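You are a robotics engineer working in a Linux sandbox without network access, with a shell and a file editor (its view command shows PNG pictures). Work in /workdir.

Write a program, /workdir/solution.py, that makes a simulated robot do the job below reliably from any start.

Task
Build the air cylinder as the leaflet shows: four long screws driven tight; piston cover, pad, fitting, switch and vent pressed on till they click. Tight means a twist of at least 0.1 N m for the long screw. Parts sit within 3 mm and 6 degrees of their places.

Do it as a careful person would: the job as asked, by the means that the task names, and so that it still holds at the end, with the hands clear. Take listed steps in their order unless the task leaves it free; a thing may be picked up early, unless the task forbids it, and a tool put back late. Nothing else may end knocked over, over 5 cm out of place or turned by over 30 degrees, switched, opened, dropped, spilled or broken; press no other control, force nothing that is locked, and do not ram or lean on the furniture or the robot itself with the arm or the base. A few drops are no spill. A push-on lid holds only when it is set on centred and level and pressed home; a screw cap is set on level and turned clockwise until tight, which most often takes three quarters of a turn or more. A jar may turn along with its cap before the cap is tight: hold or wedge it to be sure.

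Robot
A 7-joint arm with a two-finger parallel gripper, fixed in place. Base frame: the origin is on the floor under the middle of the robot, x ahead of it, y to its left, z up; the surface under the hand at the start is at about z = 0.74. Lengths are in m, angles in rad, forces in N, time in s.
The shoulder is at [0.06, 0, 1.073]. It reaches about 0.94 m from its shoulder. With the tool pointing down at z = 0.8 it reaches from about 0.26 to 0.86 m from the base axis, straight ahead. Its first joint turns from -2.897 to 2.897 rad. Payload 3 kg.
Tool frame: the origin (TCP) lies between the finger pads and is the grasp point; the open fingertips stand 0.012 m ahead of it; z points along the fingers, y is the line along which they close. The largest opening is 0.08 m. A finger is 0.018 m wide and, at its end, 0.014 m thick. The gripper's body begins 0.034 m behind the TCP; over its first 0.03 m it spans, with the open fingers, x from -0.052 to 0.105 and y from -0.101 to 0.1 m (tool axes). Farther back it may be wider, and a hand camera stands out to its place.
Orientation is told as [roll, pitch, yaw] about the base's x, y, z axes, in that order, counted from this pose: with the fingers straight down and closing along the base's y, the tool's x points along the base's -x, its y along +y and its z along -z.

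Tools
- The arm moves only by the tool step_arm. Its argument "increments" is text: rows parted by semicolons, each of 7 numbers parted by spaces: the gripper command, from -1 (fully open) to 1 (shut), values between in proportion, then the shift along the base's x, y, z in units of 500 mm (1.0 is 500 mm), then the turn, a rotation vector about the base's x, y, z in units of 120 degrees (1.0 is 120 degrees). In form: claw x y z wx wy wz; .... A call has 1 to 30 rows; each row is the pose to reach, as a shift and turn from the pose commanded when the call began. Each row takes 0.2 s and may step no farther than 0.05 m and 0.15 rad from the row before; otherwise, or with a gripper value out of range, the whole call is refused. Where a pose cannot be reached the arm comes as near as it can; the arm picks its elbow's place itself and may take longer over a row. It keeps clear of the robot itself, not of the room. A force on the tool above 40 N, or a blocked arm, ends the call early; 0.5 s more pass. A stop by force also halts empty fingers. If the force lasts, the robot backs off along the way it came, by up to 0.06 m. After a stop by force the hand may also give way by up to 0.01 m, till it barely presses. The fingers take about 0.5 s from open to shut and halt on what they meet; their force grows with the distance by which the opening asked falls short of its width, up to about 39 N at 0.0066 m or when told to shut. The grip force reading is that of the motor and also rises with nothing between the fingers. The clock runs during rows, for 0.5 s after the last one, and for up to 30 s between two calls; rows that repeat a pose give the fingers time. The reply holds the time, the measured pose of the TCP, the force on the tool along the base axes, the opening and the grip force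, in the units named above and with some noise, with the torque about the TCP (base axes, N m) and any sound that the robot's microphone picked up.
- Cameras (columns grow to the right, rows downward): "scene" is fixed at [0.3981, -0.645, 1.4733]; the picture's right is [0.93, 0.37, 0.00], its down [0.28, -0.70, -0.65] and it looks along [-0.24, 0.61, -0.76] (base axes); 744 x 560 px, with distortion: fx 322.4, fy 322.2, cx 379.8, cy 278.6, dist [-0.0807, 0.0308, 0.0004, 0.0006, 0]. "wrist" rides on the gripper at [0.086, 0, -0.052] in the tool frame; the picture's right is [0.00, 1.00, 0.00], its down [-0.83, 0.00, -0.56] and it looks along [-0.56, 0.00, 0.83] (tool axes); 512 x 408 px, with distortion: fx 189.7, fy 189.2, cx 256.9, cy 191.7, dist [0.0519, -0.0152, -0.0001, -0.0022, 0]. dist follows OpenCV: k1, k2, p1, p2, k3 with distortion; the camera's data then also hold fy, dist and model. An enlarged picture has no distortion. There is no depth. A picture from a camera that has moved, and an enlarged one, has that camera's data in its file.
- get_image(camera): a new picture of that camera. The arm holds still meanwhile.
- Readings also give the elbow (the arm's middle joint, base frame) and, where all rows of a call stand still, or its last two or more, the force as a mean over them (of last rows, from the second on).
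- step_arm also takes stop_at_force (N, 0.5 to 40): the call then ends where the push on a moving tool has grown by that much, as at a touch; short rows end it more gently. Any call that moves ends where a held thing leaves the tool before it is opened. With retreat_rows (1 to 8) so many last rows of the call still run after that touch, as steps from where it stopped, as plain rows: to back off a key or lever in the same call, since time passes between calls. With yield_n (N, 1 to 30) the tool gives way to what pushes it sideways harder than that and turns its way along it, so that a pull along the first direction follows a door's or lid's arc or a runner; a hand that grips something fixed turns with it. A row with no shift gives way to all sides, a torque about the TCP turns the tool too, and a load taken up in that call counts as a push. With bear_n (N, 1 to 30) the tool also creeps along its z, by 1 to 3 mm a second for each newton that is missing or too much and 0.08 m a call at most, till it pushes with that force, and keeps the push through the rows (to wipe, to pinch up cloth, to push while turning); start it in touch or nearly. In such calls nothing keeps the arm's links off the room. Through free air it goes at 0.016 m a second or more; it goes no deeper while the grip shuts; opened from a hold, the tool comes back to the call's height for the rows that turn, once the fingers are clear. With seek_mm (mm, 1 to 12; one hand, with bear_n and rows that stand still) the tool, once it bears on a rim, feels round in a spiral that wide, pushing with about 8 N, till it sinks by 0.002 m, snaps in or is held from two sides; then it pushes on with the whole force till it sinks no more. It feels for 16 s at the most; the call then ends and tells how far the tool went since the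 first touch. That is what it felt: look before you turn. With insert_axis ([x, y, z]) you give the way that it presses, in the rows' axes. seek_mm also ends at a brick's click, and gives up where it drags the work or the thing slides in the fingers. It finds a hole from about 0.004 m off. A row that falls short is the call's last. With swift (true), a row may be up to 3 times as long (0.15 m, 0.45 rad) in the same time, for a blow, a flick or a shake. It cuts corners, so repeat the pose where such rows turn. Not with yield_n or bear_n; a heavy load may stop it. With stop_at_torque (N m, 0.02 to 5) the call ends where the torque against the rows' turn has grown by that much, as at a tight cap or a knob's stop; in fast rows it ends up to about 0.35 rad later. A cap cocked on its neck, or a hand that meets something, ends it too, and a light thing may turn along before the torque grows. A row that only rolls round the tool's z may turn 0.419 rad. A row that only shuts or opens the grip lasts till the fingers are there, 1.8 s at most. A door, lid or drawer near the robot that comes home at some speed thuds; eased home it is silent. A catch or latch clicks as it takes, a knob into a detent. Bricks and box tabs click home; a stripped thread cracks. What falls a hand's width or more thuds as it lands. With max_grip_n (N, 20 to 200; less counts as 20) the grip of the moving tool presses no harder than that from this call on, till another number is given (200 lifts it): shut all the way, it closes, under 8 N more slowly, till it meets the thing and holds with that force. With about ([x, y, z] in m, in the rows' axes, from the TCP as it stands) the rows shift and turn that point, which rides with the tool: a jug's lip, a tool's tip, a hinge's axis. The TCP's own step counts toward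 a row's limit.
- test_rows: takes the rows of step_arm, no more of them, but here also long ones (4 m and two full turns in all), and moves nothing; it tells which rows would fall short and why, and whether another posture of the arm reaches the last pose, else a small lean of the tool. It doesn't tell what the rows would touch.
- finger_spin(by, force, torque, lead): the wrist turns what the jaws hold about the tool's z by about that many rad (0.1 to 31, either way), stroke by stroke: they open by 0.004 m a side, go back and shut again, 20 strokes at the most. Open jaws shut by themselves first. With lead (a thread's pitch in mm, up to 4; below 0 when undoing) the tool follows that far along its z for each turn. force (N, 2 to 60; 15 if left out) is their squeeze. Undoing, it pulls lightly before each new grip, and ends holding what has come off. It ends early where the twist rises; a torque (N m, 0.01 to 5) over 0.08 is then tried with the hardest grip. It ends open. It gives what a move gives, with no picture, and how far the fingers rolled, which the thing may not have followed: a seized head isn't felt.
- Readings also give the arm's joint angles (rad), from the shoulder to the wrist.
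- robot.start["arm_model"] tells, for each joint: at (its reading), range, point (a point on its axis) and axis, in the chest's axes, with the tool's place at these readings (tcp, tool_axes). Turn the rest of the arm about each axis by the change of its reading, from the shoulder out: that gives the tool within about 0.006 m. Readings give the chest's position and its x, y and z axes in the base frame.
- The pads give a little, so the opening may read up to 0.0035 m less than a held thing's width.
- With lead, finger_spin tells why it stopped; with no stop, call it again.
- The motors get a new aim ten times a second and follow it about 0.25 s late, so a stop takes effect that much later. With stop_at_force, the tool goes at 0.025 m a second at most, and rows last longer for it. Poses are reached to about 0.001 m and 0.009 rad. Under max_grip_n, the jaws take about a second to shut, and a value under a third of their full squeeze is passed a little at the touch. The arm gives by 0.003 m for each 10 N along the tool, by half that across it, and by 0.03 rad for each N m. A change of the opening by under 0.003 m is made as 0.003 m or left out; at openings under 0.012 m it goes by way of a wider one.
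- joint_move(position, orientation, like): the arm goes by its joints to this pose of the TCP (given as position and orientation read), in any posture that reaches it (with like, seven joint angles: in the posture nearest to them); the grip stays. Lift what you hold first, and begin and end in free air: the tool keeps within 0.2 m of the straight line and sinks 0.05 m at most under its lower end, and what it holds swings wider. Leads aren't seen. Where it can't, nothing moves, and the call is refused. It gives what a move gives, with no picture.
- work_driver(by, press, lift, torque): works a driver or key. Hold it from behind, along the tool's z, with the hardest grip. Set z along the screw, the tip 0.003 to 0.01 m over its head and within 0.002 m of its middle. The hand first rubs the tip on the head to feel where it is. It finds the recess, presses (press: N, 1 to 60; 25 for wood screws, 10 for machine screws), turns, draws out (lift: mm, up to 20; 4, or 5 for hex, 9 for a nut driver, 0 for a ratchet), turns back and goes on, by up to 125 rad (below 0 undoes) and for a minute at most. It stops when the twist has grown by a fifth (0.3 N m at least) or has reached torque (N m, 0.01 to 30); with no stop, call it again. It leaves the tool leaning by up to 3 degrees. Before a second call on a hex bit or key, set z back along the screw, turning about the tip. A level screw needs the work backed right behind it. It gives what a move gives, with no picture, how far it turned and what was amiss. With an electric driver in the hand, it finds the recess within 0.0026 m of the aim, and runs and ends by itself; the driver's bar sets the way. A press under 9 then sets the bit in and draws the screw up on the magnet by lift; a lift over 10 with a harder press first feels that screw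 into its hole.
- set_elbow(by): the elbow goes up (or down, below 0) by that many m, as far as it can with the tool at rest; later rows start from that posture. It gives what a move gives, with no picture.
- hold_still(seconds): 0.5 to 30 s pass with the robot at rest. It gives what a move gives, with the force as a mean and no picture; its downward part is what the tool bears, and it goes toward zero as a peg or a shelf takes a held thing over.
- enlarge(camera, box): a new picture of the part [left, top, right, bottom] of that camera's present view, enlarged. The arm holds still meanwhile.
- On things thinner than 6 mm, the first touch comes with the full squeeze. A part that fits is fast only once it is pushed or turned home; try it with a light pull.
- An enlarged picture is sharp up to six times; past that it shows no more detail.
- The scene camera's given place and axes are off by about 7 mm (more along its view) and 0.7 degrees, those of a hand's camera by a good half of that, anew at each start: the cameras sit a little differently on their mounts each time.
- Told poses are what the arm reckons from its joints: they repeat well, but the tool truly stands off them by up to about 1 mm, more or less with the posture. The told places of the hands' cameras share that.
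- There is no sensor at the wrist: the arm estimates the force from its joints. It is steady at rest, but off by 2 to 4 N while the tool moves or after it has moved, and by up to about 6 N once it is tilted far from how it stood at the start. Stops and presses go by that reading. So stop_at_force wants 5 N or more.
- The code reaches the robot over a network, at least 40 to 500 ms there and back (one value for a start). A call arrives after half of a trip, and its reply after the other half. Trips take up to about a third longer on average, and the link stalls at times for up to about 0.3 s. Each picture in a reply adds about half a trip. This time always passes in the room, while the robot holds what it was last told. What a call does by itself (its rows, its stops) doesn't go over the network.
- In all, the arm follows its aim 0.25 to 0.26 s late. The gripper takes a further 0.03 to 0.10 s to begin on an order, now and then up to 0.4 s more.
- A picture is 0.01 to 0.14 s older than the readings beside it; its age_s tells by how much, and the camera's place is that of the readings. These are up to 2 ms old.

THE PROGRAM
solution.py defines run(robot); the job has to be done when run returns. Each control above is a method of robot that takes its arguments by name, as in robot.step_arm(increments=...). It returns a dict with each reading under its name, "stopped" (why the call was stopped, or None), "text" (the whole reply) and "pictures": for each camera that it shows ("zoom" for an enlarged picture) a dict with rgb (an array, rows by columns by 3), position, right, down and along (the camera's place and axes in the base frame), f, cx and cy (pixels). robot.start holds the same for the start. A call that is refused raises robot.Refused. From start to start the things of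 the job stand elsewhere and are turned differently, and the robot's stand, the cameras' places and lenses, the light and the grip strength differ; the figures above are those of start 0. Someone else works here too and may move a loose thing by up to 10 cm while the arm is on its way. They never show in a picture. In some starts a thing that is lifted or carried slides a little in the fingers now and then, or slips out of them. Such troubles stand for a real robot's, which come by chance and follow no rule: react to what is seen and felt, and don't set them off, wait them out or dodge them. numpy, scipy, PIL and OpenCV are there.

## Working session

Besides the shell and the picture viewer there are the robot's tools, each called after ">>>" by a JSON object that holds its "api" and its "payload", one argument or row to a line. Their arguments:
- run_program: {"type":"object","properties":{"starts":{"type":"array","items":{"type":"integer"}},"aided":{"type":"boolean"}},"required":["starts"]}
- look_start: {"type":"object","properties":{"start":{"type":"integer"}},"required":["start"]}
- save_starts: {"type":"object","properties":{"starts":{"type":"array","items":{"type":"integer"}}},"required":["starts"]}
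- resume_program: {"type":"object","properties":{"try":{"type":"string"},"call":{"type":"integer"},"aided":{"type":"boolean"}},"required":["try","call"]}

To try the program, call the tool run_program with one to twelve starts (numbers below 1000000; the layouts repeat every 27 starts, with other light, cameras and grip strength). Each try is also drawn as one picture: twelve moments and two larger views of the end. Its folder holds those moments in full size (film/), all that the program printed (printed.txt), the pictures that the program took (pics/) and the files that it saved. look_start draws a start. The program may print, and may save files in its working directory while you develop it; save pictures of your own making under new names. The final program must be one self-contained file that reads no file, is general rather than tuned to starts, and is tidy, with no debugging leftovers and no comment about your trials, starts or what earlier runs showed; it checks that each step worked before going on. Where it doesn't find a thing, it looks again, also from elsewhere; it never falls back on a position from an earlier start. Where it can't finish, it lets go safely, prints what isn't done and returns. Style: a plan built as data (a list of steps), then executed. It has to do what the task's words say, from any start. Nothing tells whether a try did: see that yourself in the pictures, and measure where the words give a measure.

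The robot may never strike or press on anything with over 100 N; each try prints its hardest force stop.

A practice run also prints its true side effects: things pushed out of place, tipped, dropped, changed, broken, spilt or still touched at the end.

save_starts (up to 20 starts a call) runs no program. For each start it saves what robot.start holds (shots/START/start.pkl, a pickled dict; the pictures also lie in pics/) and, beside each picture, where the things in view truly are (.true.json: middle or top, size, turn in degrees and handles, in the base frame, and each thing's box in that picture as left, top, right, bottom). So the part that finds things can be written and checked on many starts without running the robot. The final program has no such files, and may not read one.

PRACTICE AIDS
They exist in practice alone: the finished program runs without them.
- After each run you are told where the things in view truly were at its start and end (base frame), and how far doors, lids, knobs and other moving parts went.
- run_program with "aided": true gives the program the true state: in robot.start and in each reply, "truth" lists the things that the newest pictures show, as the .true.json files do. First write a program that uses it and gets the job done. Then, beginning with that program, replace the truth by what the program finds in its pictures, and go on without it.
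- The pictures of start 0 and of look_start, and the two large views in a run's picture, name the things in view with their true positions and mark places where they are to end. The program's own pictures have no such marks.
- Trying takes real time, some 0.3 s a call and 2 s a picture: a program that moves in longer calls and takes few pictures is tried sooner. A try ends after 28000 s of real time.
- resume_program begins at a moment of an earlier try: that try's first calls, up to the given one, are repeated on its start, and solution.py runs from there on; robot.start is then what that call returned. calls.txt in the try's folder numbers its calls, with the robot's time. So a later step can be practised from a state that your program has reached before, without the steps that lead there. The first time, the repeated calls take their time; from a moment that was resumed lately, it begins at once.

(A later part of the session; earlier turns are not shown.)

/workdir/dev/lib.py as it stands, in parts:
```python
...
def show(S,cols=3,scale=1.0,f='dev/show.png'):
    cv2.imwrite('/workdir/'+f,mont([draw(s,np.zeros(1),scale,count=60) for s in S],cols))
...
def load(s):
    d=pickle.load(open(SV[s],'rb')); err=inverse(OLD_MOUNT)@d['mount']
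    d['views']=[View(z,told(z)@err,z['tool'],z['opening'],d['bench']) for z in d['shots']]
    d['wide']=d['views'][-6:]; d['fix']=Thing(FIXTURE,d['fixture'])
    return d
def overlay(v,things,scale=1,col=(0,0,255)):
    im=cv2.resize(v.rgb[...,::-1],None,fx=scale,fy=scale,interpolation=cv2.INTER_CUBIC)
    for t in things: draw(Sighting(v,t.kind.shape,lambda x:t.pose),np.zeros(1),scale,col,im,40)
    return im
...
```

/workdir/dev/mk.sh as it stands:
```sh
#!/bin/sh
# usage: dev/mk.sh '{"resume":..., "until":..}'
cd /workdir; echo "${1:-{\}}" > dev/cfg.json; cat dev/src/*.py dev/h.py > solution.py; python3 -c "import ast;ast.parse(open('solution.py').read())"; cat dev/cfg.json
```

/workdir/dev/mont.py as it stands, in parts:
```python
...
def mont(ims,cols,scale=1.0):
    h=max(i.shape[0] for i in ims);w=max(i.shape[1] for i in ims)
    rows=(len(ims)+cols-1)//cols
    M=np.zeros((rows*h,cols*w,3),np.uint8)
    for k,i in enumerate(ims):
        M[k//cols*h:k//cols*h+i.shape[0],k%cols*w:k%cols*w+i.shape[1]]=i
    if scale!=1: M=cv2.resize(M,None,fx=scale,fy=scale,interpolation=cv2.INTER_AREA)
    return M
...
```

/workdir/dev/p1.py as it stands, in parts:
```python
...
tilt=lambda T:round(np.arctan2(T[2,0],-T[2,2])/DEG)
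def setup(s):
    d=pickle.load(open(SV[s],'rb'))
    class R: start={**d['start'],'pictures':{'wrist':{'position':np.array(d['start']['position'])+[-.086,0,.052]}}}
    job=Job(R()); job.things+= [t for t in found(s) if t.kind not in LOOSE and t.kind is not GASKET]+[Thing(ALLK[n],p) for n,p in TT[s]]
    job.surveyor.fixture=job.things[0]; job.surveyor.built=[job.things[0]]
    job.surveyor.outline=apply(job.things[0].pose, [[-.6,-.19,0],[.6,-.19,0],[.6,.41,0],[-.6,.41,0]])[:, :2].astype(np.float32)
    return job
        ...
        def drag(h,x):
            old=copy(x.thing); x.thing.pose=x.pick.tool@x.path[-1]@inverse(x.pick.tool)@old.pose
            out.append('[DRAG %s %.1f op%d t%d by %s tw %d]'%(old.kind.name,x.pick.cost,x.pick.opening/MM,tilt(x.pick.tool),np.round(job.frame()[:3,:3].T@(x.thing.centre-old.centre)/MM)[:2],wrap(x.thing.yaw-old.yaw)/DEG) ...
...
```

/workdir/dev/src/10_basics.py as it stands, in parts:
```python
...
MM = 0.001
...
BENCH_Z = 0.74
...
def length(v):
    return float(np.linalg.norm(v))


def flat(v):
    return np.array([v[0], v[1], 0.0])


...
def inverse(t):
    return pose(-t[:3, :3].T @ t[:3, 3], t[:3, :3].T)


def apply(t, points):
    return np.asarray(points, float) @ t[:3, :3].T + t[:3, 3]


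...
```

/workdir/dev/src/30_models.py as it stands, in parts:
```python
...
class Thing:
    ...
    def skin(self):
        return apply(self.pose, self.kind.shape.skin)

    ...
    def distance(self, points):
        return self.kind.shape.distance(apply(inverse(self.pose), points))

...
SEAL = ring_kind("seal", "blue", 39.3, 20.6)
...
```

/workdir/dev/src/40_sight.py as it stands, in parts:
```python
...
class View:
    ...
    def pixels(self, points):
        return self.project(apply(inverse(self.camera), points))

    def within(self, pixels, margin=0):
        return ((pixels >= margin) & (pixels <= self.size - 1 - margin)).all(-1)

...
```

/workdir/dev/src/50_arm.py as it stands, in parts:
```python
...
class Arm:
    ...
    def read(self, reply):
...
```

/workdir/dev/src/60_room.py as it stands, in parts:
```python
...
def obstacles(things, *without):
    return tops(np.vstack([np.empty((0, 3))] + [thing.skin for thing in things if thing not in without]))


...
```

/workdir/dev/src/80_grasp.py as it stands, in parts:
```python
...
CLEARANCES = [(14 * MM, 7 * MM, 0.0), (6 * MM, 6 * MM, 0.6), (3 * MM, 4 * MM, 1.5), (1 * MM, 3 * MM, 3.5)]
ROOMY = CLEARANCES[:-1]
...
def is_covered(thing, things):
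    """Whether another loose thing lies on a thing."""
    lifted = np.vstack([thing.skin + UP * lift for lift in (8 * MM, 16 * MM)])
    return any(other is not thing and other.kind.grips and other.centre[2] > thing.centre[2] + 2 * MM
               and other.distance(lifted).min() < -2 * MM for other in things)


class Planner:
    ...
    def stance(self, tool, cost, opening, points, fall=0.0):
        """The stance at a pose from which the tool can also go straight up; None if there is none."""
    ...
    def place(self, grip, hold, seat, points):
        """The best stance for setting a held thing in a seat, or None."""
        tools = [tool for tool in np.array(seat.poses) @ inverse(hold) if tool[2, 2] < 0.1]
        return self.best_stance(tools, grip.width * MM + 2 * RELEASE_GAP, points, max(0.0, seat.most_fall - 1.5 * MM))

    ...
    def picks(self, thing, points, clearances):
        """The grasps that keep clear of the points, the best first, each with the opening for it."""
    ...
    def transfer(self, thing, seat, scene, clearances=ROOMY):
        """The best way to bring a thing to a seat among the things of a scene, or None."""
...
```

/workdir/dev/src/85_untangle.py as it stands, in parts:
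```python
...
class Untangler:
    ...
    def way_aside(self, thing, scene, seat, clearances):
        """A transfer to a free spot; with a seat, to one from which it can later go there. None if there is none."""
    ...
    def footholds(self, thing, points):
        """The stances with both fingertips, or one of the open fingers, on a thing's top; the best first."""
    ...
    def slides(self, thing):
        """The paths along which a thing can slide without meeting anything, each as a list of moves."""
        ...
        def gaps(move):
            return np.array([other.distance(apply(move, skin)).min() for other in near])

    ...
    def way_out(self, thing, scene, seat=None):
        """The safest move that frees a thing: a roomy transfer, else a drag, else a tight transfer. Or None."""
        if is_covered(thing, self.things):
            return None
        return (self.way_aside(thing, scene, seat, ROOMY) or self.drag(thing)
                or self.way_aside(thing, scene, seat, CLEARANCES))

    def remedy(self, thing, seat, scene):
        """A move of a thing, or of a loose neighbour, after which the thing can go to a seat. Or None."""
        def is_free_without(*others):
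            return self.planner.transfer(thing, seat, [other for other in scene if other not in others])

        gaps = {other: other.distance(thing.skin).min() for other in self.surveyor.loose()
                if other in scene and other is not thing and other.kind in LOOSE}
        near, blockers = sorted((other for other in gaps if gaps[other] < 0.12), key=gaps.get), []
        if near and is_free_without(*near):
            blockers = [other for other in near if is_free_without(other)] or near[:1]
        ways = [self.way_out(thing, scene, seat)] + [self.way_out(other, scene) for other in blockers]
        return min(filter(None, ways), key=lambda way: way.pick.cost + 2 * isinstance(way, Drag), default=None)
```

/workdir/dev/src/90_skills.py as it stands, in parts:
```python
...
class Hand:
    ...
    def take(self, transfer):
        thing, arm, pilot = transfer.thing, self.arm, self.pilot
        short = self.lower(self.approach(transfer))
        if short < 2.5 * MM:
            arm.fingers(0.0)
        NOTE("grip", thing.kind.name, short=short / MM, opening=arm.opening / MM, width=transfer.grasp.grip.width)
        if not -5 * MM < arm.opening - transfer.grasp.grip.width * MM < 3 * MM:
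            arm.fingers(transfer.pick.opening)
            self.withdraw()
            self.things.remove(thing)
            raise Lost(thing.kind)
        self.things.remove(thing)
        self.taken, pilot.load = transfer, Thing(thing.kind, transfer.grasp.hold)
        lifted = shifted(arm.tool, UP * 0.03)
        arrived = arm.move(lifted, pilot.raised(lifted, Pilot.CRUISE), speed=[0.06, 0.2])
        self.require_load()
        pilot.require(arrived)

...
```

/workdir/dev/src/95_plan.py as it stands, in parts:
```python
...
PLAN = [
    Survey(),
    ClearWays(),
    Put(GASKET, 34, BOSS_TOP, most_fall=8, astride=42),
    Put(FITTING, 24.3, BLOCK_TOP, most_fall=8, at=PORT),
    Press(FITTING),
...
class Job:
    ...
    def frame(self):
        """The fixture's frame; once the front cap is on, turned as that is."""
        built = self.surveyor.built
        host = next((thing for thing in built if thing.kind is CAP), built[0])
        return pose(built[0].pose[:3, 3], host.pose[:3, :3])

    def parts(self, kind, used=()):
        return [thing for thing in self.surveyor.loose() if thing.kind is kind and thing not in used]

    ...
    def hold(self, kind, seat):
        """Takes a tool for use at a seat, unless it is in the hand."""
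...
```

View /workdir/dev/show.png

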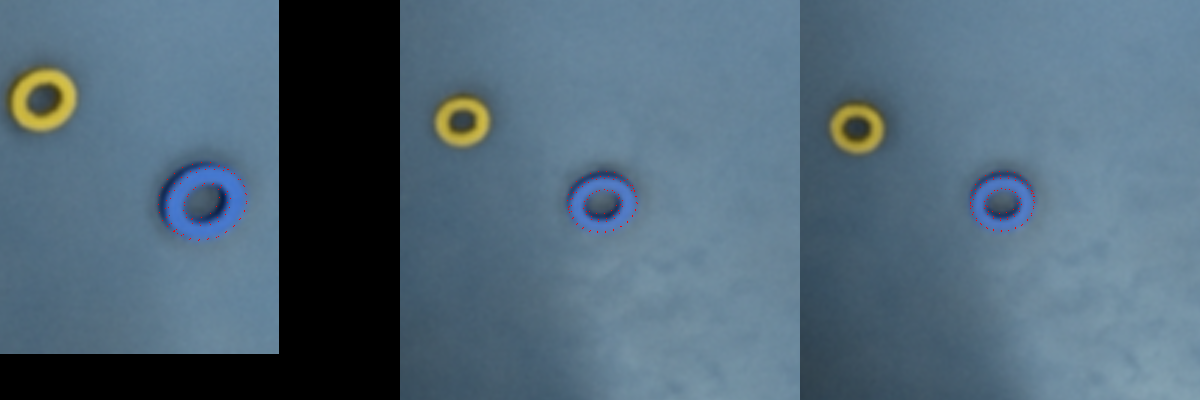

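```bash
cd /workdir && export OMP_NUM_THREADS=1 OPENBLAS_NUM_THREADS=1 && cat > dev/t.py <<'EOF'
from p1 import *
job=setup(4); pl=job.planner; un=job.untangler
t=max(job.parts(SEAL),key=lambda t:length(flat(t.centre)))
pts=obstacles(job.things,t)
seat=PLAN[8].seat(job)
for g,o in pl.picks(t,pts,ROOMY):
    st=pl.stance(g.tool,0,o,pts)
    if st: print(tilt(g.tool), st.cost, np.round(g.hold[:3,3]/MM,1), pl.place(g.grip,g.hold,seat,pts))
print(pl.transfer(t,seat,job.things))
print(un.way_aside(t,job.things,seat,ROOMY))
print(un.drag(t))
EOF
python3 dev/t.py | cut -c1-200
```

```text
-25 0.5393360954929765 [ 5.6  0.  15. ] Stance(tool=array([[-0.2348, -0.9658,  0.1097,  0.4704],
       [-0.8755,  0.2591,  0.4078,  0.3548],
       [-0.4223, -0.0003, -0.9064,  0.8165],
       [ 0.    ,  0.    ,  0.    ,  1.    ]]), joints=array([ 0.3816,  0.4492,  0.4071,  2.3248,  1.0984,  0.0716, -1.6744]), cost=np.float64(0.5850014606282855), opening=0.046299999999999994, fall=np
-25 0.6704025211624967 [ 5.6  0.  15. ] Stance(tool=array([[-0.2348, -0.9658,  0.1097,  0.4704],
       [-0.8755,  0.2591,  0.4078,  0.3548],
       [-0.4223, -0.0003, -0.9064,  0.8165],
       [ 0.    ,  0.    ,  0.    ,  1.    ]]), joints=array([ 0.3816,  0.4492,  0.4071,  2.3248,  1.0984,  0.0716, -1.6744]), cost=np.float64(0.5850014605431156), opening=0.046299999999999994, fall=np
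25 0.7455094116408478 [-5.6 -0.  15. ] Stance(tool=array([[-0.6412, -0.7069, -0.2987,  0.4717],
       [-0.6405,  0.7073, -0.2991,  0.3569],
       [ 0.4227, -0.0004, -0.9063,  0.8168],
       [ 0.    ,  0.    ,  0.    ,  1.    ]]), joints=array([ 0.7268,  0.5992, -0.0045,  1.8599, -0.0271,  1.1184, -0.0453]), cost=np.float64(0.3793508233923124), opening=0.046299999999999994, fall=np
25 1.549788989930327 [-5.6  0.  15. ] Stance(tool=array([[-0.6412, -0.7069, -0.2987,  0.4717],
       [-0.6405,  0.7073, -0.2991,  0.3569],
       [ 0.4227, -0.0004, -0.9063,  0.8168],
       [ 0.    ,  0.    ,  0.    ,  1.    ]]), joints=array([ 0.7268,  0.5992, -0.0045,  1.8599, -0.0271,  1.1184, -0.0453]), cost=np.float64(0.3793508234558147), opening=0.046299999999999994, fall=np
25 0.8300663159750392 [-5.6 -0.  15. ] Stance(tool=array([[-0.6412, -0.7069, -0.2987,  0.4717],
       [-0.6405,  0.7073, -0.2991,  0.3569],
       [ 0.4227, -0.0004, -0.9063,  0.8168],
       [ 0.    ,  0.    ,  0.    ,  1.    ]]), joints=array([ 0.7268,  0.5992, -0.0045,  1.8599, -0.0271,  1.1184, -0.0453]), cost=np.float64(0.3793508234766273), opening=0.046299999999999994, fall=np
30 0.6226066753514173 [-6.8 -0.  14.7] Stance(tool=array([[-0.6127, -0.7069, -0.3535,  0.4718],
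       [-0.612 ,  0.7073, -0.3538,  0.3571],
       [ 0.5001, -0.0004, -0.866 ,  0.8171],
       [ 0.    ,  0.    ,  0.    ,  1.    ]]), joints=array([ 0.7287,  0.6506, -0.0046,  1.7707, -0.0297,  1.2433, -0.0437]), cost=np.float64(0.38327267972887114), opening=0.046299999999999994, fall=n
30 3.112040119236317 [-6.8  0.  14.7] Stance(tool=array([[-0.6127, -0.7069, -0.3535,  0.4718],
       [-0.612 ,  0.7073, -0.3538,  0.3571],
       [ 0.5001, -0.0004, -0.866 ,  0.8171],
       [ 0.    ,  0.    ,  0.    ,  1.    ]]), joints=array([ 0.7287,  0.6506, -0.0046,  1.7707, -0.0297,  1.2433, -0.0437]), cost=np.float64(0.38327267978432555), opening=0.046299999999999994, fall=n
30 0.414429491658196 [-6.8 -0.  14.7] Stance(tool=array([[-0.6127, -0.7069, -0.3535,  0.4718],
       [-0.612 ,  0.7073, -0.3538,  0.3571],
       [ 0.5001, -0.0004, -0.866 ,  0.8171],
       [ 0.    ,  0.    ,  0.    ,  1.    ]]), joints=array([ 0.7287,  0.6506, -0.0046,  1.7707, -0.0297,  1.2433, -0.0437]), cost=np.float64(0.38327267980296975), opening=0.046299999999999994, fall=n
30 1.177308380971457 [-6.8  0.  14.7] Stance(tool=array([[-0.6127, -0.7069, -0.3535,  0.4718],
       [-0.612 ,  0.7073, -0.3538,  0.3571],
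       [ 0.5001, -0.0004, -0.866 ,  0.8171],
       [ 0.    ,  0.    ,  0.    ,  1.    ]]), joints=array([ 0.7287,  0.6506, -0.0046,  1.7707, -0.0297,  1.2433, -0.0437]), cost=np.float64(0.3832726798655355), opening=0.046299999999999994, fall=np
35 1.8502837418740161 [-7.9 -0.  14.3] Stance(tool=array([[-0.5795, -0.7069, -0.4055,  0.472 ],
       [-0.5788,  0.7073, -0.4058,  0.3573],
       [ 0.5737, -0.0004, -0.8191,  0.8179],
       [ 0.    ,  0.    ,  0.    ,  1.    ]]), joints=array([ 0.7304,  0.7063, -0.0047,  1.6768, -0.032 ,  1.3688, -0.0428]), cost=np.float64(0.40620215329432596), opening=0.046299999999999994, fall=n
30 0.5576265823355344 [-6.8 -0.  14.7] Stance(tool=array([[-0.6127, -0.7069, -0.3535,  0.4718],
       [-0.612 ,  0.7073, -0.3538,  0.3571],
       [ 0.5001, -0.0004, -0.866 ,  0.8171],
       [ 0.    ,  0.    ,  0.    ,  1.    ]]), joints=array([ 0.7287,  0.6506, -0.0046,  1.7707, -0.0297,  1.2433, -0.0437]), cost=np.float64(0.3832726798861803), opening=0.046299999999999994, fall=np
35 0.4257372313552781 [-7.9 -0.  14.3] Stance(tool=array([[-0.5795, -0.7069, -0.4055,  0.472 ],
       [-0.5788,  0.7073, -0.4058,  0.3573],
       [ 0.5737, -0.0004, -0.8191,  0.8179],
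       [ 0.    ,  0.    ,  0.    ,  1.    ]]), joints=array([ 0.7304,  0.7063, -0.0047,  1.6768, -0.032 ,  1.3688, -0.0428]), cost=np.float64(0.4062021533810334), opening=0.046299999999999994, fall=np
35 1.9129819495232965 [-7.9  0.  14.3] Stance(tool=array([[-0.5795, -0.7069, -0.4055,  0.472 ],
       [-0.5788,  0.7073, -0.4058,  0.3573],
       [ 0.5737, -0.0004, -0.8191,  0.8179],
       [ 0.    ,  0.    ,  0.    ,  1.    ]]), joints=array([ 0.7304,  0.7063, -0.0047,  1.6768, -0.032 ,  1.3688, -0.0428]), cost=np.float64(0.4062021534513178), opening=0.046299999999999994, fall=np
35 0.47279633838480706 [-7.9 -0.  14.3] Stance(tool=array([[-0.5795, -0.7069, -0.4055,  0.472 ],
       [-0.5788,  0.7073, -0.4058,  0.3573],
       [ 0.5737, -0.0004, -0.8191,  0.8179],
       [ 0.    ,  0.    ,  0.    ,  1.    ]]), joints=array([ 0.7304,  0.7063, -0.0047,  1.6768, -0.032 ,  1.3688, -0.0428]), cost=np.float64(0.4062021534736058), opening=0.046299999999999994, fall=np
35 1.0744100354580173 [-7.9  0.  14.3] Stance(tool=array([[-0.5795, -0.7069, -0.4055,  0.472 ],
       [-0.5788,  0.7073, -0.4058,  0.3573],
       [ 0.5737, -0.0004, -0.8191,  0.8179],
       [ 0.    ,  0.    ,  0.    ,  1.    ]]), joints=array([ 0.7304,  0.7063, -0.0047,  1.6768, -0.032 ,  1.3688, -0.0428]), cost=np.float64(0.406202153543835), opening=0.046299999999999994, fall=np.
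35 0.4628799894809611 [-7.9 -0.  14.3] Stance(tool=array([[-0.5795, -0.7069, -0.4055,  0.472 ],
       [-0.5788,  0.7073, -0.4058,  0.3573],
       [ 0.5737, -0.0004, -0.8191,  0.8179],
       [ 0.    ,  0.    ,  0.    ,  1.    ]]), joints=array([ 0.7304,  0.7063, -0.0047,  1.6768, -0.032 ,  1.3688, -0.0428]), cost=np.float64(0.4062021535657286), opening=0.046299999999999994, fall=np
40 1.2570499911436257 [-8.9 -0.  13.7] Stance(tool=array([[-0.542 , -0.7069, -0.4545,  0.4721],
       [-0.5412,  0.7073, -0.4547,  0.3574],
       [ 0.6429, -0.0004, -0.766 ,  0.8175],
       [ 0.    ,  0.    ,  0.    ,  1.    ]]), joints=array([ 0.7325,  0.7696, -0.0052,  1.577 , -0.034 ,  1.4925, -0.0426]), cost=np.float64(0.3946613232321871), opening=0.046299999999999994, fall=np
40 1.3116858069241684 [-8.9  0.  13.7] Stance(tool=array([[-0.542 , -0.7069, -0.4545,  0.4721],
       [-0.5412,  0.7073, -0.4547,  0.3574],
       [ 0.6429, -0.0004, -0.766 ,  0.8175],
       [ 0.    ,  0.    ,  0.    ,  1.    ]]), joints=array([ 0.7325,  0.7696, -0.0052,  1.577 , -0.034 ,  1.4925, -0.0426]), cost=np.float64(0.3946613233363293), opening=0.046299999999999994, fall=np
40 1.3892794616011037 [-8.9 -0.  13.7] Stance(tool=array([[-0.542 , -0.7069, -0.4545,  0.4721],
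       [-0.5412,  0.7073, -0.4547,  0.3574],
       [ 0.6429, -0.0004, -0.766 ,  0.8175],
       [ 0.    ,  0.    ,  0.    ,  1.    ]]), joints=array([ 0.7325,  0.7696, -0.0052,  1.577 , -0.034 ,  1.4925, -0.0426]), cost=np.float64(0.39466132335396054), opening=0.046299999999999994, fall=n
40 1.3440613078635923 [-8.9 -0.  13.7] Stance(tool=array([[-0.542 , -0.7069, -0.4545,  0.4721],
       [-0.5412,  0.7073, -0.4547,  0.3574],
       [ 0.6429, -0.0004, -0.766 ,  0.8175],
       [ 0.    ,  0.    ,  0.    ,  1.    ]]), joints=array([ 0.7325,  0.7696, -0.0052,  1.577 , -0.034 ,  1.4925, -0.0426]), cost=np.float64(0.3946613234347683), opening=0.046299999999999994, fall=np
40 1.6473783548558987 [-8.9  0.  13.7] Stance(tool=array([[-0.542 , -0.7069, -0.4545,  0.4721],
       [-0.5412,  0.7073, -0.4547,  0.3574],
       [ 0.6429, -0.0004, -0.766 ,  0.8175],
       [ 0.    ,  0.    ,  0.    ,  1.    ]]), joints=array([ 0.7325,  0.7696, -0.0052,  1.577 , -0.034 ,  1.4925, -0.0426]), cost=np.float64(0.39466132327630077), opening=0.046299999999999994, fall=n
40 1.0647354831486582 [-8.9 -0.  13.7] Stance(tool=array([[-0.542 , -0.7069, -0.4545,  0.4721],
       [-0.5412,  0.7073, -0.4547,  0.3574],
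       [ 0.6429, -0.0004, -0.766 ,  0.8175],
       [ 0.    ,  0.    ,  0.    ,  1.    ]]), joints=array([ 0.7325,  0.7696, -0.0052,  1.577 , -0.034 ,  1.4925, -0.0426]), cost=np.float64(0.3946613232896242), opening=0.046299999999999994, fall=np
40 1.168670407736454 [-8.9  0.  13.7] Stance(tool=array([[-0.542 , -0.7069, -0.4545,  0.4721],
       [-0.5412,  0.7073, -0.4547,  0.3574],
       [ 0.6429, -0.0004, -0.766 ,  0.8175],
       [ 0.    ,  0.    ,  0.    ,  1.    ]]), joints=array([ 0.7325,  0.7696, -0.0052,  1.577 , -0.034 ,  1.4925, -0.0426]), cost=np.float64(0.3946613234157924), opening=0.046299999999999994, fall=np
Transfer(thing=Thing(kind=Kind(name='seal', shape=<lib.Shape object at 0x7fc9d0b26eb0>, rests=[array([[1., 0., 0., 0.],
       [0., 1., 0., 0.],
       [0., 0., 1., 0.],
       [0., 0., 0., 1.]])], folds=0, grips=[Grip(point=(0, 0, 4), width=39.3, depth=3, spins=(), most_tilt=90)], flips=True, lean=0.017453292519943295, rise=0.001, phases=1), pose=array([[ 0.6437, -0.
       [ 0.7653,  0.6437,  0.0012,  0.8174],
       [-0.001 , -0.0005,  1.    ,  0.7398],
       [ 0.    ,  0.    ,  0.    ,  1.    ]])), grasp=Grasp(grip=Grip(point=(0, 0, 4), width=39.3, depth=3, spins=(), most_tilt=90), tool=array([[-0.2819, -0.9504,  0.1315,  0.327 ],
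       [-0.8613,  0.311 ,  0.4017,  0.8162],
       [-0.4226, -0.    , -0.9063,  0.7557],
       [ 0.    ,  0.    ,  0.    ,  1.    ]]), hold=array([[-0.9063,  0.    , -0.4226,  0.0056],
       [-0.    ,  1.    ,  0.    ,  0.    ],
       [ 0.4226, -0.    , -0.9063,  0.015 ],
       [ 0.    ,  0.    ,  0.    ,  1.    ]]), cost=np.float64(0.2110024821796003)), pick=Stance(tool=array([[-0.2819, -0.9504,  0.1315,  0.327 ],
       [-0.8613,  0.311 ,  0.4017,  0.8162],
       [-0.4226, -0.    , -0.9063,  0.7557],
       [ 0.    ,  0.    ,  0.    ,  1.    ]]), joints=array([ 1.2535,  1.3889,  0.0026,  0.766 , -0.0039,  0.5503,  0.0016]), cost=np.float64(0.7503385776725767), opening=0.05329999999999999, fall=0.0
       [-0.8755,  0.2591,  0.4078,  0.3548],
       [-0.4223, -0.0003, -0.9064,  0.8165],
       [ 0.    ,  0.    ,  0.    ,  1.    ]]), joints=array([ 0.3816,  0.4492,  0.4071,  2.3248,  1.0984,  0.0716, -1.6744]), cost=np.float64(0.5850014606282855), opening=0.046299999999999994, fall=np
Transfer(thing=Thing(kind=Kind(name='seal', shape=<lib.Shape object at 0x7fc9d0b26eb0>, rests=[array([[1., 0., 0., 0.],
       [0., 1., 0., 0.],
       [0., 0., 1., 0.],
       [0., 0., 0., 1.]])], folds=0, grips=[Grip(point=(0, 0, 4), width=39.3, depth=3, spins=(), most_tilt=90)], flips=True, lean=0.017453292519943295, rise=0.001, phases=1), pose=array([[ 0.6437, -0.
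       [ 0.7653,  0.6437,  0.0012,  0.8174],
       [-0.001 , -0.0005,  1.    ,  0.7398],
       [ 0.    ,  0.    ,  0.    ,  1.    ]])), grasp=Grasp(grip=Grip(point=(0, 0, 4), width=39.3, depth=3, spins=(), most_tilt=90), tool=array([[-0.2819, -0.9504,  0.1315,  0.327 ],
       [-0.8613,  0.311 ,  0.4017,  0.8162],
       [-0.4226, -0.    , -0.9063,  0.7557],
       [ 0.    ,  0.    ,  0.    ,  1.    ]]), hold=array([[-0.9063,  0.    , -0.4226,  0.0056],
       [-0.    ,  1.    ,  0.    ,  0.    ],
       [ 0.4226, -0.    , -0.9063,  0.015 ],
       [ 0.    ,  0.    ,  0.    ,  1.    ]]), cost=np.float64(0.2110024821796003)), pick=Stance(tool=array([[-0.2819, -0.9504,  0.1315,  0.327 ],
       [-0.8613,  0.311 ,  0.4017,  0.8162],
       [-0.4226, -0.    , -0.9063,  0.7557],
       [ 0.    ,  0.    ,  0.    ,  1.    ]]), joints=array([ 1.2535,  1.3889,  0.0026,  0.766 , -0.0039,  0.5503,  0.0016]), cost=np.float64(0.7503385776725767), opening=0.05329999999999999, fall=0.0
       [-0.6409,  0.7071,  0.2988,  0.7178],
       [-0.4226,  0.    , -0.9063,  0.7559],
       [ 0.    ,  0.    ,  0.    ,  1.    ]]), joints=array([ 1.8229,  0.9328, -0.3275,  1.6737, -0.2503,  0.2825,  1.1066]), cost=np.float64(0.24627188119937687), opening=0.046299999999999994, fall=n
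Drag(thing=Thing(kind=Kind(name='seal', shape=<lib.Shape object at 0x7fc9d0b26eb0>, rests=[array([[1., 0., 0., 0.],
       [0., 1., 0., 0.],
       [0., 0., 1., 0.],
       [0., 0., 0., 1.]])], folds=0, grips=[Grip(point=(0, 0, 4), width=39.3, depth=3, spins=(), most_tilt=90)], flips=True, lean=0.017453292519943295, rise=0.001, phases=1), pose=array([[ 0.6437, -0.
       [ 0.7653,  0.6437,  0.0012,  0.8174],
       [-0.001 , -0.0005,  1.    ,  0.7398],
       [ 0.    ,  0.    ,  0.    ,  1.    ]])), pick=Stance(tool=array([[ 0.433 ,  0.866 ,  0.25  ,  0.3284],
       [ 0.75  , -0.5   ,  0.433 ,  0.819 ],
       [ 0.5   ,  0.    , -0.866 ,  0.7626],
       [ 0.    ,  0.    ,  0.    ,  1.    ]]), joints=array([ 1.2419,  1.3505,  0.0266,  0.8514, -0.2906,  0.4398, -2.7161]), cost=np.float64(1.8389609244613765), opening=0.021615, fall=0.0), path=[ar
       [ 0.    ,  1.    , -0.    ,  0.    ],
       [-0.    , -0.    ,  1.    , -0.0029],
       [ 0.    ,  0.    ,  0.    ,  1.    ]]), array([[ 1.    ,  0.    , -0.    , -0.0102],
       [ 0.    ,  1.    , -0.    ,  0.    ],
       [-0.    , -0.    ,  1.    , -0.0059],
       [ 0.    ,  0.    ,  0.    ,  1.    ]]), array([[ 1.    ,  0.    , -0.    , -0.0153],
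       [ 0.    ,  1.    , -0.    , -0.    ],
       [-0.    , -0.    ,  1.    , -0.0088],
       [ 0.    ,  0.    ,  0.    ,  1.    ]]), array([[ 1.    ,  0.    , -0.    , -0.0204],
       [ 0.    ,  1.    , -0.    ,  0.    ],
       [-0.    , -0.    ,  1.    , -0.0118],
       [ 0.    ,  0.    ,  0.    ,  1.    ]]), array([[ 1.    ,  0.    , -0.    , -0.0255],
       [ 0.    ,  1.    , -0.    ,  0.    ],
       [-0.    , -0.    ,  1.    , -0.0147],
       [ 0.    ,  0.    ,  0.    ,  1.    ]]), array([[ 1.    ,  0.    , -0.    , -0.0306],
       [ 0.    ,  1.    , -0.    ,  0.    ],
       [-0.    , -0.    ,  1.    , -0.0176],
       [ 0.    ,  0.    ,  0.    ,  1.    ]]), array([[ 1.    ,  0.    , -0.    , -0.0357],
       [ 0.    ,  1.    , -0.    , -0.    ],
       [-0.    , -0.    ,  1.    , -0.0206],
       [ 0.    ,  0.    ,  0.    ,  1.    ]]), array([[ 1.    ,  0.    , -0.    , -0.0408],
       [ 0.    ,  1.    , -0.    ,  0.    ],
       [-0.    , -0.    ,  1.    , -0.0235],
       [ 0.    ,  0.    ,  0.    ,  1.    ]]), array([[ 1.    ,  0.    , -0.    , -0.0458],
       [ 0.    ,  1.    , -0.    ,  0.    ],
       [-0.    , -0.    ,  1.    , -0.0265],
       [ 0.    ,  0.    ,  0.    ,  1.    ]]), array([[ 1.    ,  0.    , -0.    , -0.0509],
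       [ 0.    ,  1.    , -0.    ,  0.    ],
       [-0.    , -0.    ,  1.    , -0.0294],
       [ 0.    ,  0.    ,  0.    ,  1.    ]]), array([[ 1.    ,  0.    , -0.    , -0.056 ],
       [ 0.    ,  1.    , -0.    , -0.    ],
       [-0.    , -0.    ,  1.    , -0.0324],
       [ 0.    ,  0.    ,  0.    ,  1.    ]]), array([[ 1.    ,  0.    , -0.    , -0.0611],
       [ 0.    ,  1.    , -0.    , -0.    ],
       [-0.    , -0.    ,  1.    , -0.0353],
       [ 0.    ,  0.    ,  0.    ,  1.    ]]), array([[ 1.    ,  0.    , -0.    , -0.0662],
       [ 0.    ,  1.    , -0.    ,  0.    ],
       [-0.    , -0.    ,  1.    , -0.0382],
       [ 0.    ,  0.    ,  0.    ,  1.    ]]), array([[ 1.    ,  0.    , -0.    , -0.0713],
       [ 0.    ,  1.    , -0.    ,  0.    ],
       [-0.    , -0.    ,  1.    , -0.0412],
       [ 0.    ,  0.    ,  0.    ,  1.    ]]), array([[ 1.    ,  0.    , -0.    , -0.0764],
       [ 0.    ,  1.    , -0.    , -0.    ],
       [-0.    , -0.    ,  1.    , -0.0441],
       [ 0.    ,  0.    ,  0.    ,  1.    ]]), array([[ 1.    ,  0.    , -0.    , -0.0815],
       [ 0.    ,  1.    , -0.    , -0.    ],
       [-0.    , -0.    ,  1.    , -0.0471],
       [ 0.    ,  0.    ,  0.    ,  1.    ]]), array([[ 1.    ,  0.    , -0.    , -0.0866],
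       [ 0.    ,  1.    , -0.    ,  0.    ],
       [-0.    , -0.    ,  1.    , -0.05  ],
       [ 0.    ,  0.    ,  0.    ,  1.    ]])])
```

```bash
cd /workdir && export OMP_NUM_THREADS=1 OPENBLAS_NUM_THREADS=1 && cat > dev/t.py <<'EOF'
from p1 import *
job=setup(4); pl=job.planner; un=job.untangler
F=job.frame()
t=min(job.parts(SEAL),key=lambda t:length(flat(t.centre)))
pts=obstacles(job.things,t)
for cl in (ROOMY,CLEARANCES):
    P=[(g,o,pl.stance(g.tool,0,o,pts)) for g,o in pl.picks(t,pts,cl)]
    print(len(P),[(float(round(g.cost,1)),tilt(g.tool),bool(st)) for g,o,st in P][:10])
print('covered',is_covered(t,job.things))
for o in job.things:
    if o is not t and o.distance(t.skin).min()<.08: print(o.kind.name,o.distance(t.skin).min()/MM,apply(inverse(F),o.centre)/MM)
print(len(un.footholds(t,pts)),len(list(un.slides(t))))
D=load(4)
ims=[]
for v in D['wide']:
    p=v.pixels(t.centre)
    if v.within(p,10):
        im=overlay(v,[t],3); c=(p*3).astype(int); im=cv2.copyMakeBorder(im,200,200,200,200,0)[c[1]:c[1]+400,c[0]:c[0]+400]; ims.append(im)
cv2.imwrite('dev/show.png',mont(ims[:4],min(4,len(ims))))
EOF
python3 dev/t.py | cut -c1-300
```

```text
0 []
0 []
covered False
fixture 9.845576940216796 [-0.  0. 22.]
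cap holder 67.76566718059901 [174.4196 -63.4511   6.3353]
driver rack 29.909962182250478 [261.0069  50.0411  35.3976]
electric driver 79.56556100650627 [217.8874  45.1499 116.8732]
barrel 33.403815404677886 [101.1911 142.3887  50.5303]
0 19
```

View /workdir/dev/show.png

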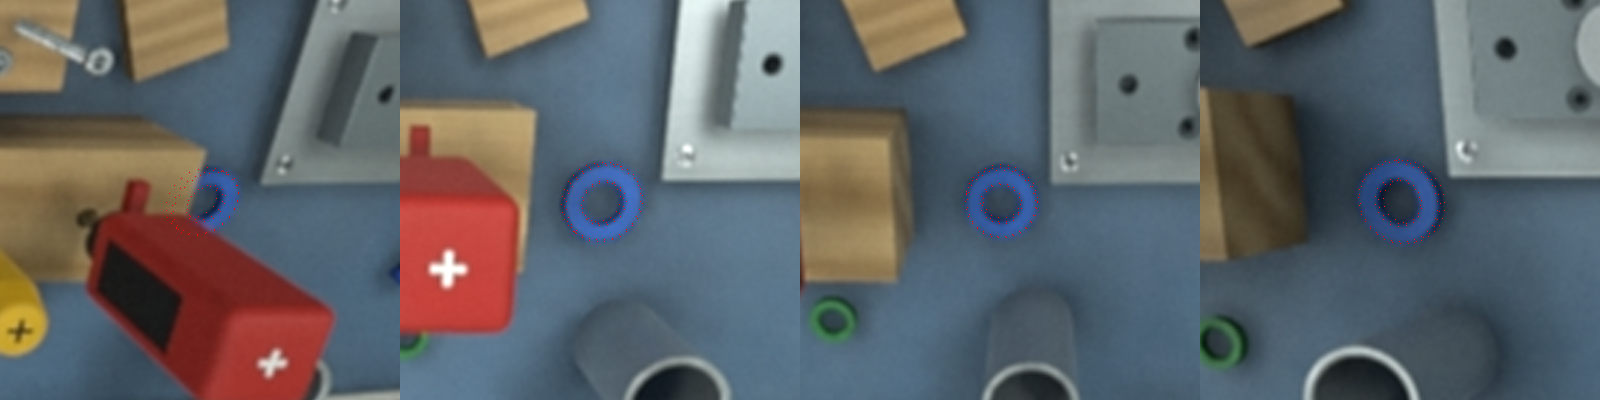

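```bash
cd /workdir && python3 - <<'EOF'
s=open('dev/src/85_untangle.py').read()
i=s.index('        ways = [self.way_out(thing, scene, seat)]')
s=s[:i]+'''        ways = [self.way_out(thing, scene, seat)] + [self.way_out(other, scene) for other in blockers]
        if not any(ways):
            ways = [self.way_out(other, scene) for other in near if gaps[other] < other.skin[:, 2].max() - BENCH_Z + 0.015]
        return min(filter(None, ways), key=lambda way: way.pick.cost + 2 * isinstance(way, Drag), default=None)
'''
open('dev/src/85_untangle.py','w').write(s)
EOF
export OMP_NUM_THREADS=1 OPENBLAS_NUM_THREADS=1; time python3 dev/p1.py > dev/p1.out; cut -c1-420 dev/p1.out
```

```text
0 51s [DRAG vent 1.7 op8 t0 by [-23.  33.] tw 0]; [aside vent 1.4/0.1 by 548]; (35s); pad 3.7/0.2 t40/40 f3 0s; driver 0.2 t-15
1 29s (14s); driver 0.3 t-10
2 47s [aside fitting 1.0/0.1 by 248]; [DRAG vent 6.0 op8 t45 by [-30. -63.] tw 0]; (31s); **nopush seal; **nopush magnet; **nopush seal; driver 0.1 t0
3 43s [aside rod 2.2/0.2 by 398]; [DRAG front cap 0.2 op31 t-5 by [  5. -19.] tw 45]; [DRAG vent 3.7 op8 t5 by [ -6. -70.] tw 0]; (28s); **nopush seal; **nopush magnet; [DRAG bush 3.4 op80 t-30 by [ 26. -97.] tw 0]; (no wiper); driver 0.6 t-35
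4 38s [aside barrel 0.0/0.0 by 636]; [aside seal 2.0/0.1 by 440]; [DRAG wiper 6.4 op80 t25 by [-97.  26.] tw 0]; (20s); driver 0.0 t0
5 39s [DRAG pad 5.9 op19 t50 by [ 26. -97.] tw 0]; (19s); vent 0.7/1.4 t37/-55 f0 8s; driver 0.2 t-5
6 30s [aside magnet 0.7/0.1 by 295]; (16s); driver 0.5 t-30
7 21s (9s); driver 0.7 t-40
8 33s (17s); driver 0.0 t0
9 57s [aside fitting 0.4/0.0 by 160]; [aside front cap 2.0/0.1 by 508]; (37s); vent 0.6/1.1 t27/-65 f0 6s; driver 0.1 t0
10 49s [aside rod 0.0/0.0 by 296]; (30s); [DRAG pad 3.6 op80 t25 by [ 26. -97.] tw 0]; driver 0.5 t-25
11 80s [aside vent 0.8/0.0 by 533]; (63s); driver 0.0 t0
12 86s [aside fitting 1.8/0.0 by 497]; [aside vent 0.4/0.2 by 262]; (67s); seal 3.1/2.9 t-5/-5 f94 0s; driver 0.1 t0
13 65s [aside rod 0.0/0.0 by 221]; [aside rod 0.0/0.0 by 210]; (45s); vent 0.9/1.0 t-17/75 f3 6s; driver 0.2 t-5
14 52s [aside fitting 0.9/0.0 by 445]; (32s); vent 1.3/1.0 t-7/85 f1 7s; driver 0.1 t0
17 58s [DRAG pad 1.6 op19 t0 by [ 40. -57.] tw 0]; [DRAG vent 1.7 op8 t0 by [ 3. 40.] tw 0]; [aside vent 1.6/0.1 by 619]; (42s); driver 0.2 t-5
20 27s (12s); vent 3.9/1.5 t42/-50 f0 1s; driver 0.1 t-15
22 106s [aside seal 0.6/0.1 by 203]; (35s); magnet 3.6/2.9 t35/35 f97 0s; pad 3.3/0.2 t35/35 f4 1s; [aside vent 5.3/0.0 by 516]; vent 0.9/0.9 t-17/75 f3 54s; driver 0.3 t-15
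24 43s [DRAG fitting 1.7 op8 t-5 by [-50. -49.] tw 0]; [DRAG front cap 0.2 op31 t0 by [-68.  18.] tw -45]; (22s); driver 0.1 t0
26 41s [aside barrel 0.0/0.1 by 525]; (26s); driver 0.4 t-30
real	8m18.029s
user	16m26.135s
sys	0m1.955s
```

```bash
cd /workdir && dev/mk.sh '{"resume":"/workdir/runs/025_start27/state21.pkl"}'
```

```text
{"resume":"/workdir/runs/025_start27/state21.pkl"}
```

>>> {"api": "resume_program", "payload": {
  "try": "025_start27",
  "call": 357
}}

```text
start 27: the program ran to its end; ended at 761 s after 127 calls; force stops 0; side effects: none; picture: runs/029_start27/film.png
truly, at the start (base frame, m): piston rod middle [0.409, 0.489, 0.818], turned -143.0 degrees; piston seal middle [0.687, 0.413, 0.744], turned -152.0 degrees; magnet ring middle [0.313, 0.529, 0.744], turned 25.0 degrees; piston seal middle [0.456, 0.416, 0.744], turned 70.0 degrees; return spring middle [0.333, 0.467, 0.76], turned -177.0 degrees; bumper ring middle [0.62, 0.429, 0.744], turned -141.0 degrees; barrel gasket middle [0.378, 0.333, 0.758], turned -56.0 degrees; cylinder barrel middle [0.711, -0.038, 0.79], turned -29.0 degrees; front cap middle [0.503, 0.265, 0.755], turned -61.0 degrees; rod bush middle [0.626, 0.155, 0.751], turned -103.0 degrees; wiper ring middle [0.717, 0.045, 0.744], turned 130.0 degrees; piston cover middle [0.431, 0.674, 0.744], turned 36.0 degrees; stopper pad middle [0.902, -0.092, 0.751], turned -88.0 degrees; air fitting middle [0.218, 0.532, 0.748], turned 149.0 degrees; vent filter middle [0.697, 0.308, 0.748], turned 112.0 degrees; piston switch middle [0.537, 0.465, 0.775], turned -48.0 degrees
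truly, at the end (base frame, m): barrel gasket middle [0.612, 0.287, 0.776], turned 3.0 degrees; cylinder barrel middle [0.612, 0.287, 0.828], turned 4.0 degrees; front cap middle [0.623, 0.297, 0.884], turned -45.0 degrees; rod bush middle [0.612, 0.286, 0.89], turned -17.0 degrees; wiper ring middle [0.612, 0.286, 0.905], turned 111.0 degrees; stopper pad middle [0.612, 0.286, 0.93], turned 113.0 degrees; air fitting middle [0.648, 0.25, 0.781], turned -133.0 degrees; vent filter middle [0.697, 0.308, 0.748], turned 112.0 degrees; piston switch middle [0.576, 0.322, 0.787], turned 135.0 degrees; long screw middle [0.612, 0.316, 0.833], turned -62.0 degrees; long screw middle [0.582, 0.286, 0.833], turned 160.0 degrees; long screw middle [0.641, 0.286, 0.833], turned -109.0 degrees; long screw middle [0.612, 0.257, 0.833], turned -23.0 degrees; electric cross screwdriver middle [0.846, 0.19, 0.899], turned -49.0 degrees; way bar (green end pushed in: it drives in; red: o middle [0.843, 0.186, 0.848], slid to 0.005 (shut -0.005, open 0.005); cap rest middle [0.675, 0.117, 0.746], turned -45.0 degrees
truly, parts that move: way bar (green end pushed in: it drives in; red: o slides from -5 (shut) to 5 (open) mm: 5 at the start, 5 to 5 on the way, 5 at the end; electric cross screwdriver shaft turns from 0 (shut) to 360 (open) degrees: -9168.5 at the start, -9168.5 to -9168.5 on the way, -9168.5 at the end
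While trying to put the vent in its place: the hand cannot get at the vent.
While trying to put the vent in its place: the hand cannot get at the vent.
While trying to put the vent in its place: the hand cannot get at the vent.
While trying to put the vent in its place: the hand cannot get at the vent.
While trying to put the vent in its place: the hand cannot get at the vent.
While trying to put the vent in its place: the hand cannot get at the vent.
EXC Traceback (most recent call last):
  File "solution.py", line 2399, in run
    job.do(step)
    ~~~~~~^^^^^^
  File "solution.py", line 2316, in do
    raise Trouble(f"could not {step}")
<run_path>.Trouble: could not put the vent in its place

real 493 s
```

```bash
cd /workdir; grep -v '  found\|  confirm' runs/029*/log.txt | cut -c1-200 | tail -110
```

```text
   0.0 == STATE 21 call 357 real 1: drive a long screw tight
 551.9   nearby electric driver here=0.23 there=0.22 shift=[-0.10 0.92 0.54]
 557.7 grip electric driver short=0.10 opening=42.00 width=42.00
 563.6 aim rank=0.00 support=[0.46 0.47 0.47] moved=[-0.08 0.32 -0.68] turned=0.06 shift=[-0.01 -0.32 -0.13] #2
 565.9 aim rank=0.00 support=[0.46 0.46 0.45] moved=[-0.07 0.37 -0.53] turned=0.05 shift=[-0.09 -0.31 -0.17] #3
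 575.4    step_arm: stopped=stopped in row 8: it sank and bears again, or is held from t F=[2.30 -2.20 0.10] the tool went since the first touch=[0.0009, 0.0008, -0.0069] heard=click
 575.4 draw out twist=0.32 force=[2.30 -2.20 0.10] z=1101.70
 576.3 draw out twist=-0.04 force=[2.90 -1.70 -1.90] z=1101.80
 578.9 driven tip=[0.02 -0.50 132.14]
 578.9 == STATE 22 call 375 real 69: drive a long screw tight
 580.9 aim rank=0.00 support=[0.49 0.48 0.49] moved=[0.03 0.34 -0.73] turned=0.03 shift=[0.02 -0.21 0.00] #4
 583.3 aim rank=0.00 support=[0.46 0.47 0.48] moved=[-0.01 0.50 -0.59] turned=0.14 shift=[-0.26 0.20 -0.07] #5
 599.9    step_arm: stopped=stopped in row 8: it sank and bears again, or is held from t F=[2.10 -1.80 -0.50] the tool went since the first touch=[-0.0014, -0.0033, -0.0069] heard=click
 599.9 draw out twist=-0.08 force=[2.10 -1.80 -0.50] z=1101.80
 602.6 driven tip=[-0.68 -0.41 132.30]
 602.6 == STATE 23 call 385 real 144: drive a long screw tight
 605.6 aim rank=0.00 support=[0.44 0.44 0.45] moved=[-0.39 0.42 -0.40] turned=0.30 shift=[-0.55 0.20 0.02] #6
 607.9 aim rank=0.00 support=[0.46 0.47 0.49] moved=[0.10 0.38 -0.58] turned=0.13 shift=[-0.58 0.49 0.05] #7
 626.0    step_arm: stopped=stopped in row 8: it sank and bears again, or is held from t F=[1.00 -2.40 -2.40] the tool went since the first touch=[-0.0026, 0.0037, -0.0071] heard=click
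 626.0 draw out twist=-0.10 force=[1.00 -2.40 -2.40] z=1101.60
 628.6 driven tip=[-0.15 0.50 132.11]
 628.6 == STATE 24 call 396 real 227: drive a long screw tight
 630.7 aim rank=0.00 support=[0.45 0.44 0.47] moved=[-0.01 0.49 -0.54] turned=0.18 shift=[-0.10 -0.03 0.03] #8
 633.0 aim rank=0.00 support=[0.48 0.47 0.48] moved=[0.30 0.41 -0.80] turned=0.22 shift=[-0.44 0.07 -0.08] #9
 652.9    step_arm: stopped=None F=[3.90 -2.20 4.50] the tool went since the first touch=[-0.002, -0.0007, -0.006] heard=click
 652.9 draw out twist=0.16 force=[3.90 -2.20 4.50] z=1101.70
 653.7 draw out twist=0.03 force=[3.50 -2.80 4.50] z=1101.70
 656.4 driven tip=[0.50 0.69 132.30]
 656.4 == STATE 25 call 407 real 320: put the electric driver back in its rack
 661.1 aim rank=0.00 support=[0.46 0.46 0.51] moved=[0.68 0.38 -0.68] turned=0.26 shift=[0.00 0.00 0.00] #10
 662.7 aim rank=0.00 support=[0.46 0.47 0.48] moved=[0.63 0.37 -0.89] turned=0.32 shift=[0.00 0.00 0.00] #11
 665.7    step_arm: stopped=stopped in row 6: the force on the tool changed by as much a F=[1.20 -2.60 -5.00] 
 670.2 lowered short=1.17 fall=0.00 force=[1.00 -2.20 -1.30]
 673.1 locate electric driver score=0.33 off=[-0.54 0.45 0.37] lean=1.52 yaw=-0.18 shift=[-0.96 -0.42 0.06] #12
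 673.1 == STATE 26 call 419 real 356: put the bush in its place
 673.1 rehearsed bush cost=[0.61 0.87]
 673.1 plan bush cost=[0.61 0.87] fall=8.59 tilt=[30.00 29.99]
 684.3 grip bush short=0.21 opening=28.00 width=30.00
 688.7 aim rank=0.00 support=[0.47 0.48 0.48] moved=[-0.43 0.43 0.09] turned=0.56 shift=[-0.46 0.15 0.57] #14
 690.9 aim rank=0.00 support=[0.47 0.47 0.47] moved=[-0.52 0.43 0.14] turned=0.72 shift=[-0.45 0.34 0.62] #15
 694.5 lowered short=0.17 fall=8.59 force=[2.50 0.10 -0.70]
 697.1 locate bush score=0.47 off=[0.54 -0.04 0.76] lean=0.59 yaw=0.00 shift=[-0.14 0.36 0.52] #16
 697.1 == STATE 27 call 437 real 393: put the wiper in its place
 697.1 rehearsed wiper cost=[0.41 0.80]
 697.1 plan wiper cost=[0.41 0.80] fall=5.17 tilt=[-25.00 -25.01]
 702.5   nearby wiper here=0.20 there=0.23 shift=[-0.99 0.72 0.37]
 706.8 grip wiper short=-0.34 opening=24.40 width=26.00
 711.5 aim rank=0.00 support=[0.46 0.47 0.47] moved=[-0.68 0.33 -0.57] turned=0.40 shift=[0.09 -0.49 0.36] #18
 713.6 aim rank=0.00 support=[0.48 0.48 0.48] moved=[-0.52 0.33 -0.66] turned=0.45 shift=[-0.47 -0.69 1.18] #19
 716.7    step_arm: stopped=stopped in row 4: the force on the tool changed by as much a F=[2.40 -2.40 1.10] 
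 718.1 lowered short=-0.91 fall=5.17 force=[1.10 -3.60 -0.30]
 720.6 locate wiper score=0.33 off=[0.10 -0.23 0.54] lean=1.30 yaw=0.00 shift=[-0.11 -0.18 0.07] #20
 720.6 == STATE 28 call 455 real 427: put the pad in its place
 720.6 rehearsed pad cost=[3.58 0.10]
 720.6 plan pad cost=[3.58 0.10] fall=0.00 tilt=[40.00 40.00]
 731.5 grip pad short=-0.35 opening=31.20 width=36.00
 741.6 aim rank=0.00 support=[0.30 0.30 0.31] moved=[-0.10 -0.79 -0.18] turned=0.10 shift=[-0.42 0.17 0.50] #22
 743.7 aim rank=0.00 support=[0.58 0.58 0.58] moved=[-0.44 0.35 0.05] turned=0.08 shift=[-0.00 0.43 0.55] #23
 746.8 lowered short=0.01 fall=0.00 force=[2.60 -1.60 -2.50]
 749.3 locate pad score=0.78 off=[0.42 -0.16 -0.24] lean=0.15 yaw=0.00 shift=[-0.41 0.44 0.52] #24
 749.3 == STATE 29 call 475 real 471: press the pad on till it clicks
 755.0    step_arm: stopped=stopped in row 4: the force on the tool changed by as much a F=[1.50 0.90 -2.90] 
 755.0 touch pad height=0.91 force=[1.50 0.90 -2.90]
 755.8 pressing z=214.40 force=[0.30 0.00 1.30]
 756.7 pressing z=214.30 force=[-0.60 0.10 6.30]
 757.5 pressing z=214.30 force=[-1.40 0.10 11.30]
 758.4 pressing z=214.10 force=[-3.20 -0.70 16.80]
 759.3    step_arm: stopped=None F=[-4.50 -1.30 22.30] heard=snap
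 759.3 pressing z=213.40 force=[-4.50 -1.30 22.30]
 760.7 == STATE 30 call 484 real 492: put the vent in its place
 760.7 rehearsed vent cost=NONE
 760.7 TROUBLE the hand cannot get at the vent 
 760.7 rehearsed vent cost=NONE
 760.7 TROUBLE the hand cannot get at the vent 
 760.7 rehearsed vent cost=NONE
 760.7 TROUBLE the hand cannot get at the vent 
 760.7 rehearsed vent cost=NONE
 760.7 TROUBLE the hand cannot get at the vent 
 760.7 rehearsed vent cost=NONE
 760.7 TROUBLE the hand cannot get at the vent 
 760.7 rehearsed vent cost=NONE
 760.7 TROUBLE the hand cannot get at the vent 
 760.7 Traceback (most recent call last):
  File "solution.py", line 2399, in run
    job.do(step)
    ~~~~~~^^^^^^
  File "solution.py", line 2316, in do
    raise Trouble(f"could not {step}")
<run_path>.Trouble: could not put the vent in its place
```

```bash
cd /workdir && python3 - <<'EOF'
p='dev/src/90_skills.py'; s=open(p).read()
s=s.replace('''        if not -5 * MM < arm.opening - transfer.grasp.grip.width * MM < 3 * MM:
''','''        if not -max(5, 0.25 * width) < arm.opening / MM - width < 3:
''').replace('''        thing, arm, pilot = transfer.thing, self.arm, self.pilot
        short =''','''        thing, width, arm, pilot = transfer.thing, transfer.grasp.grip.width, self.arm, self.pilot
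        short =''')
open(p,'w').write(s)
EOF
dev/mk.sh '{}'
```

```text
{}
```

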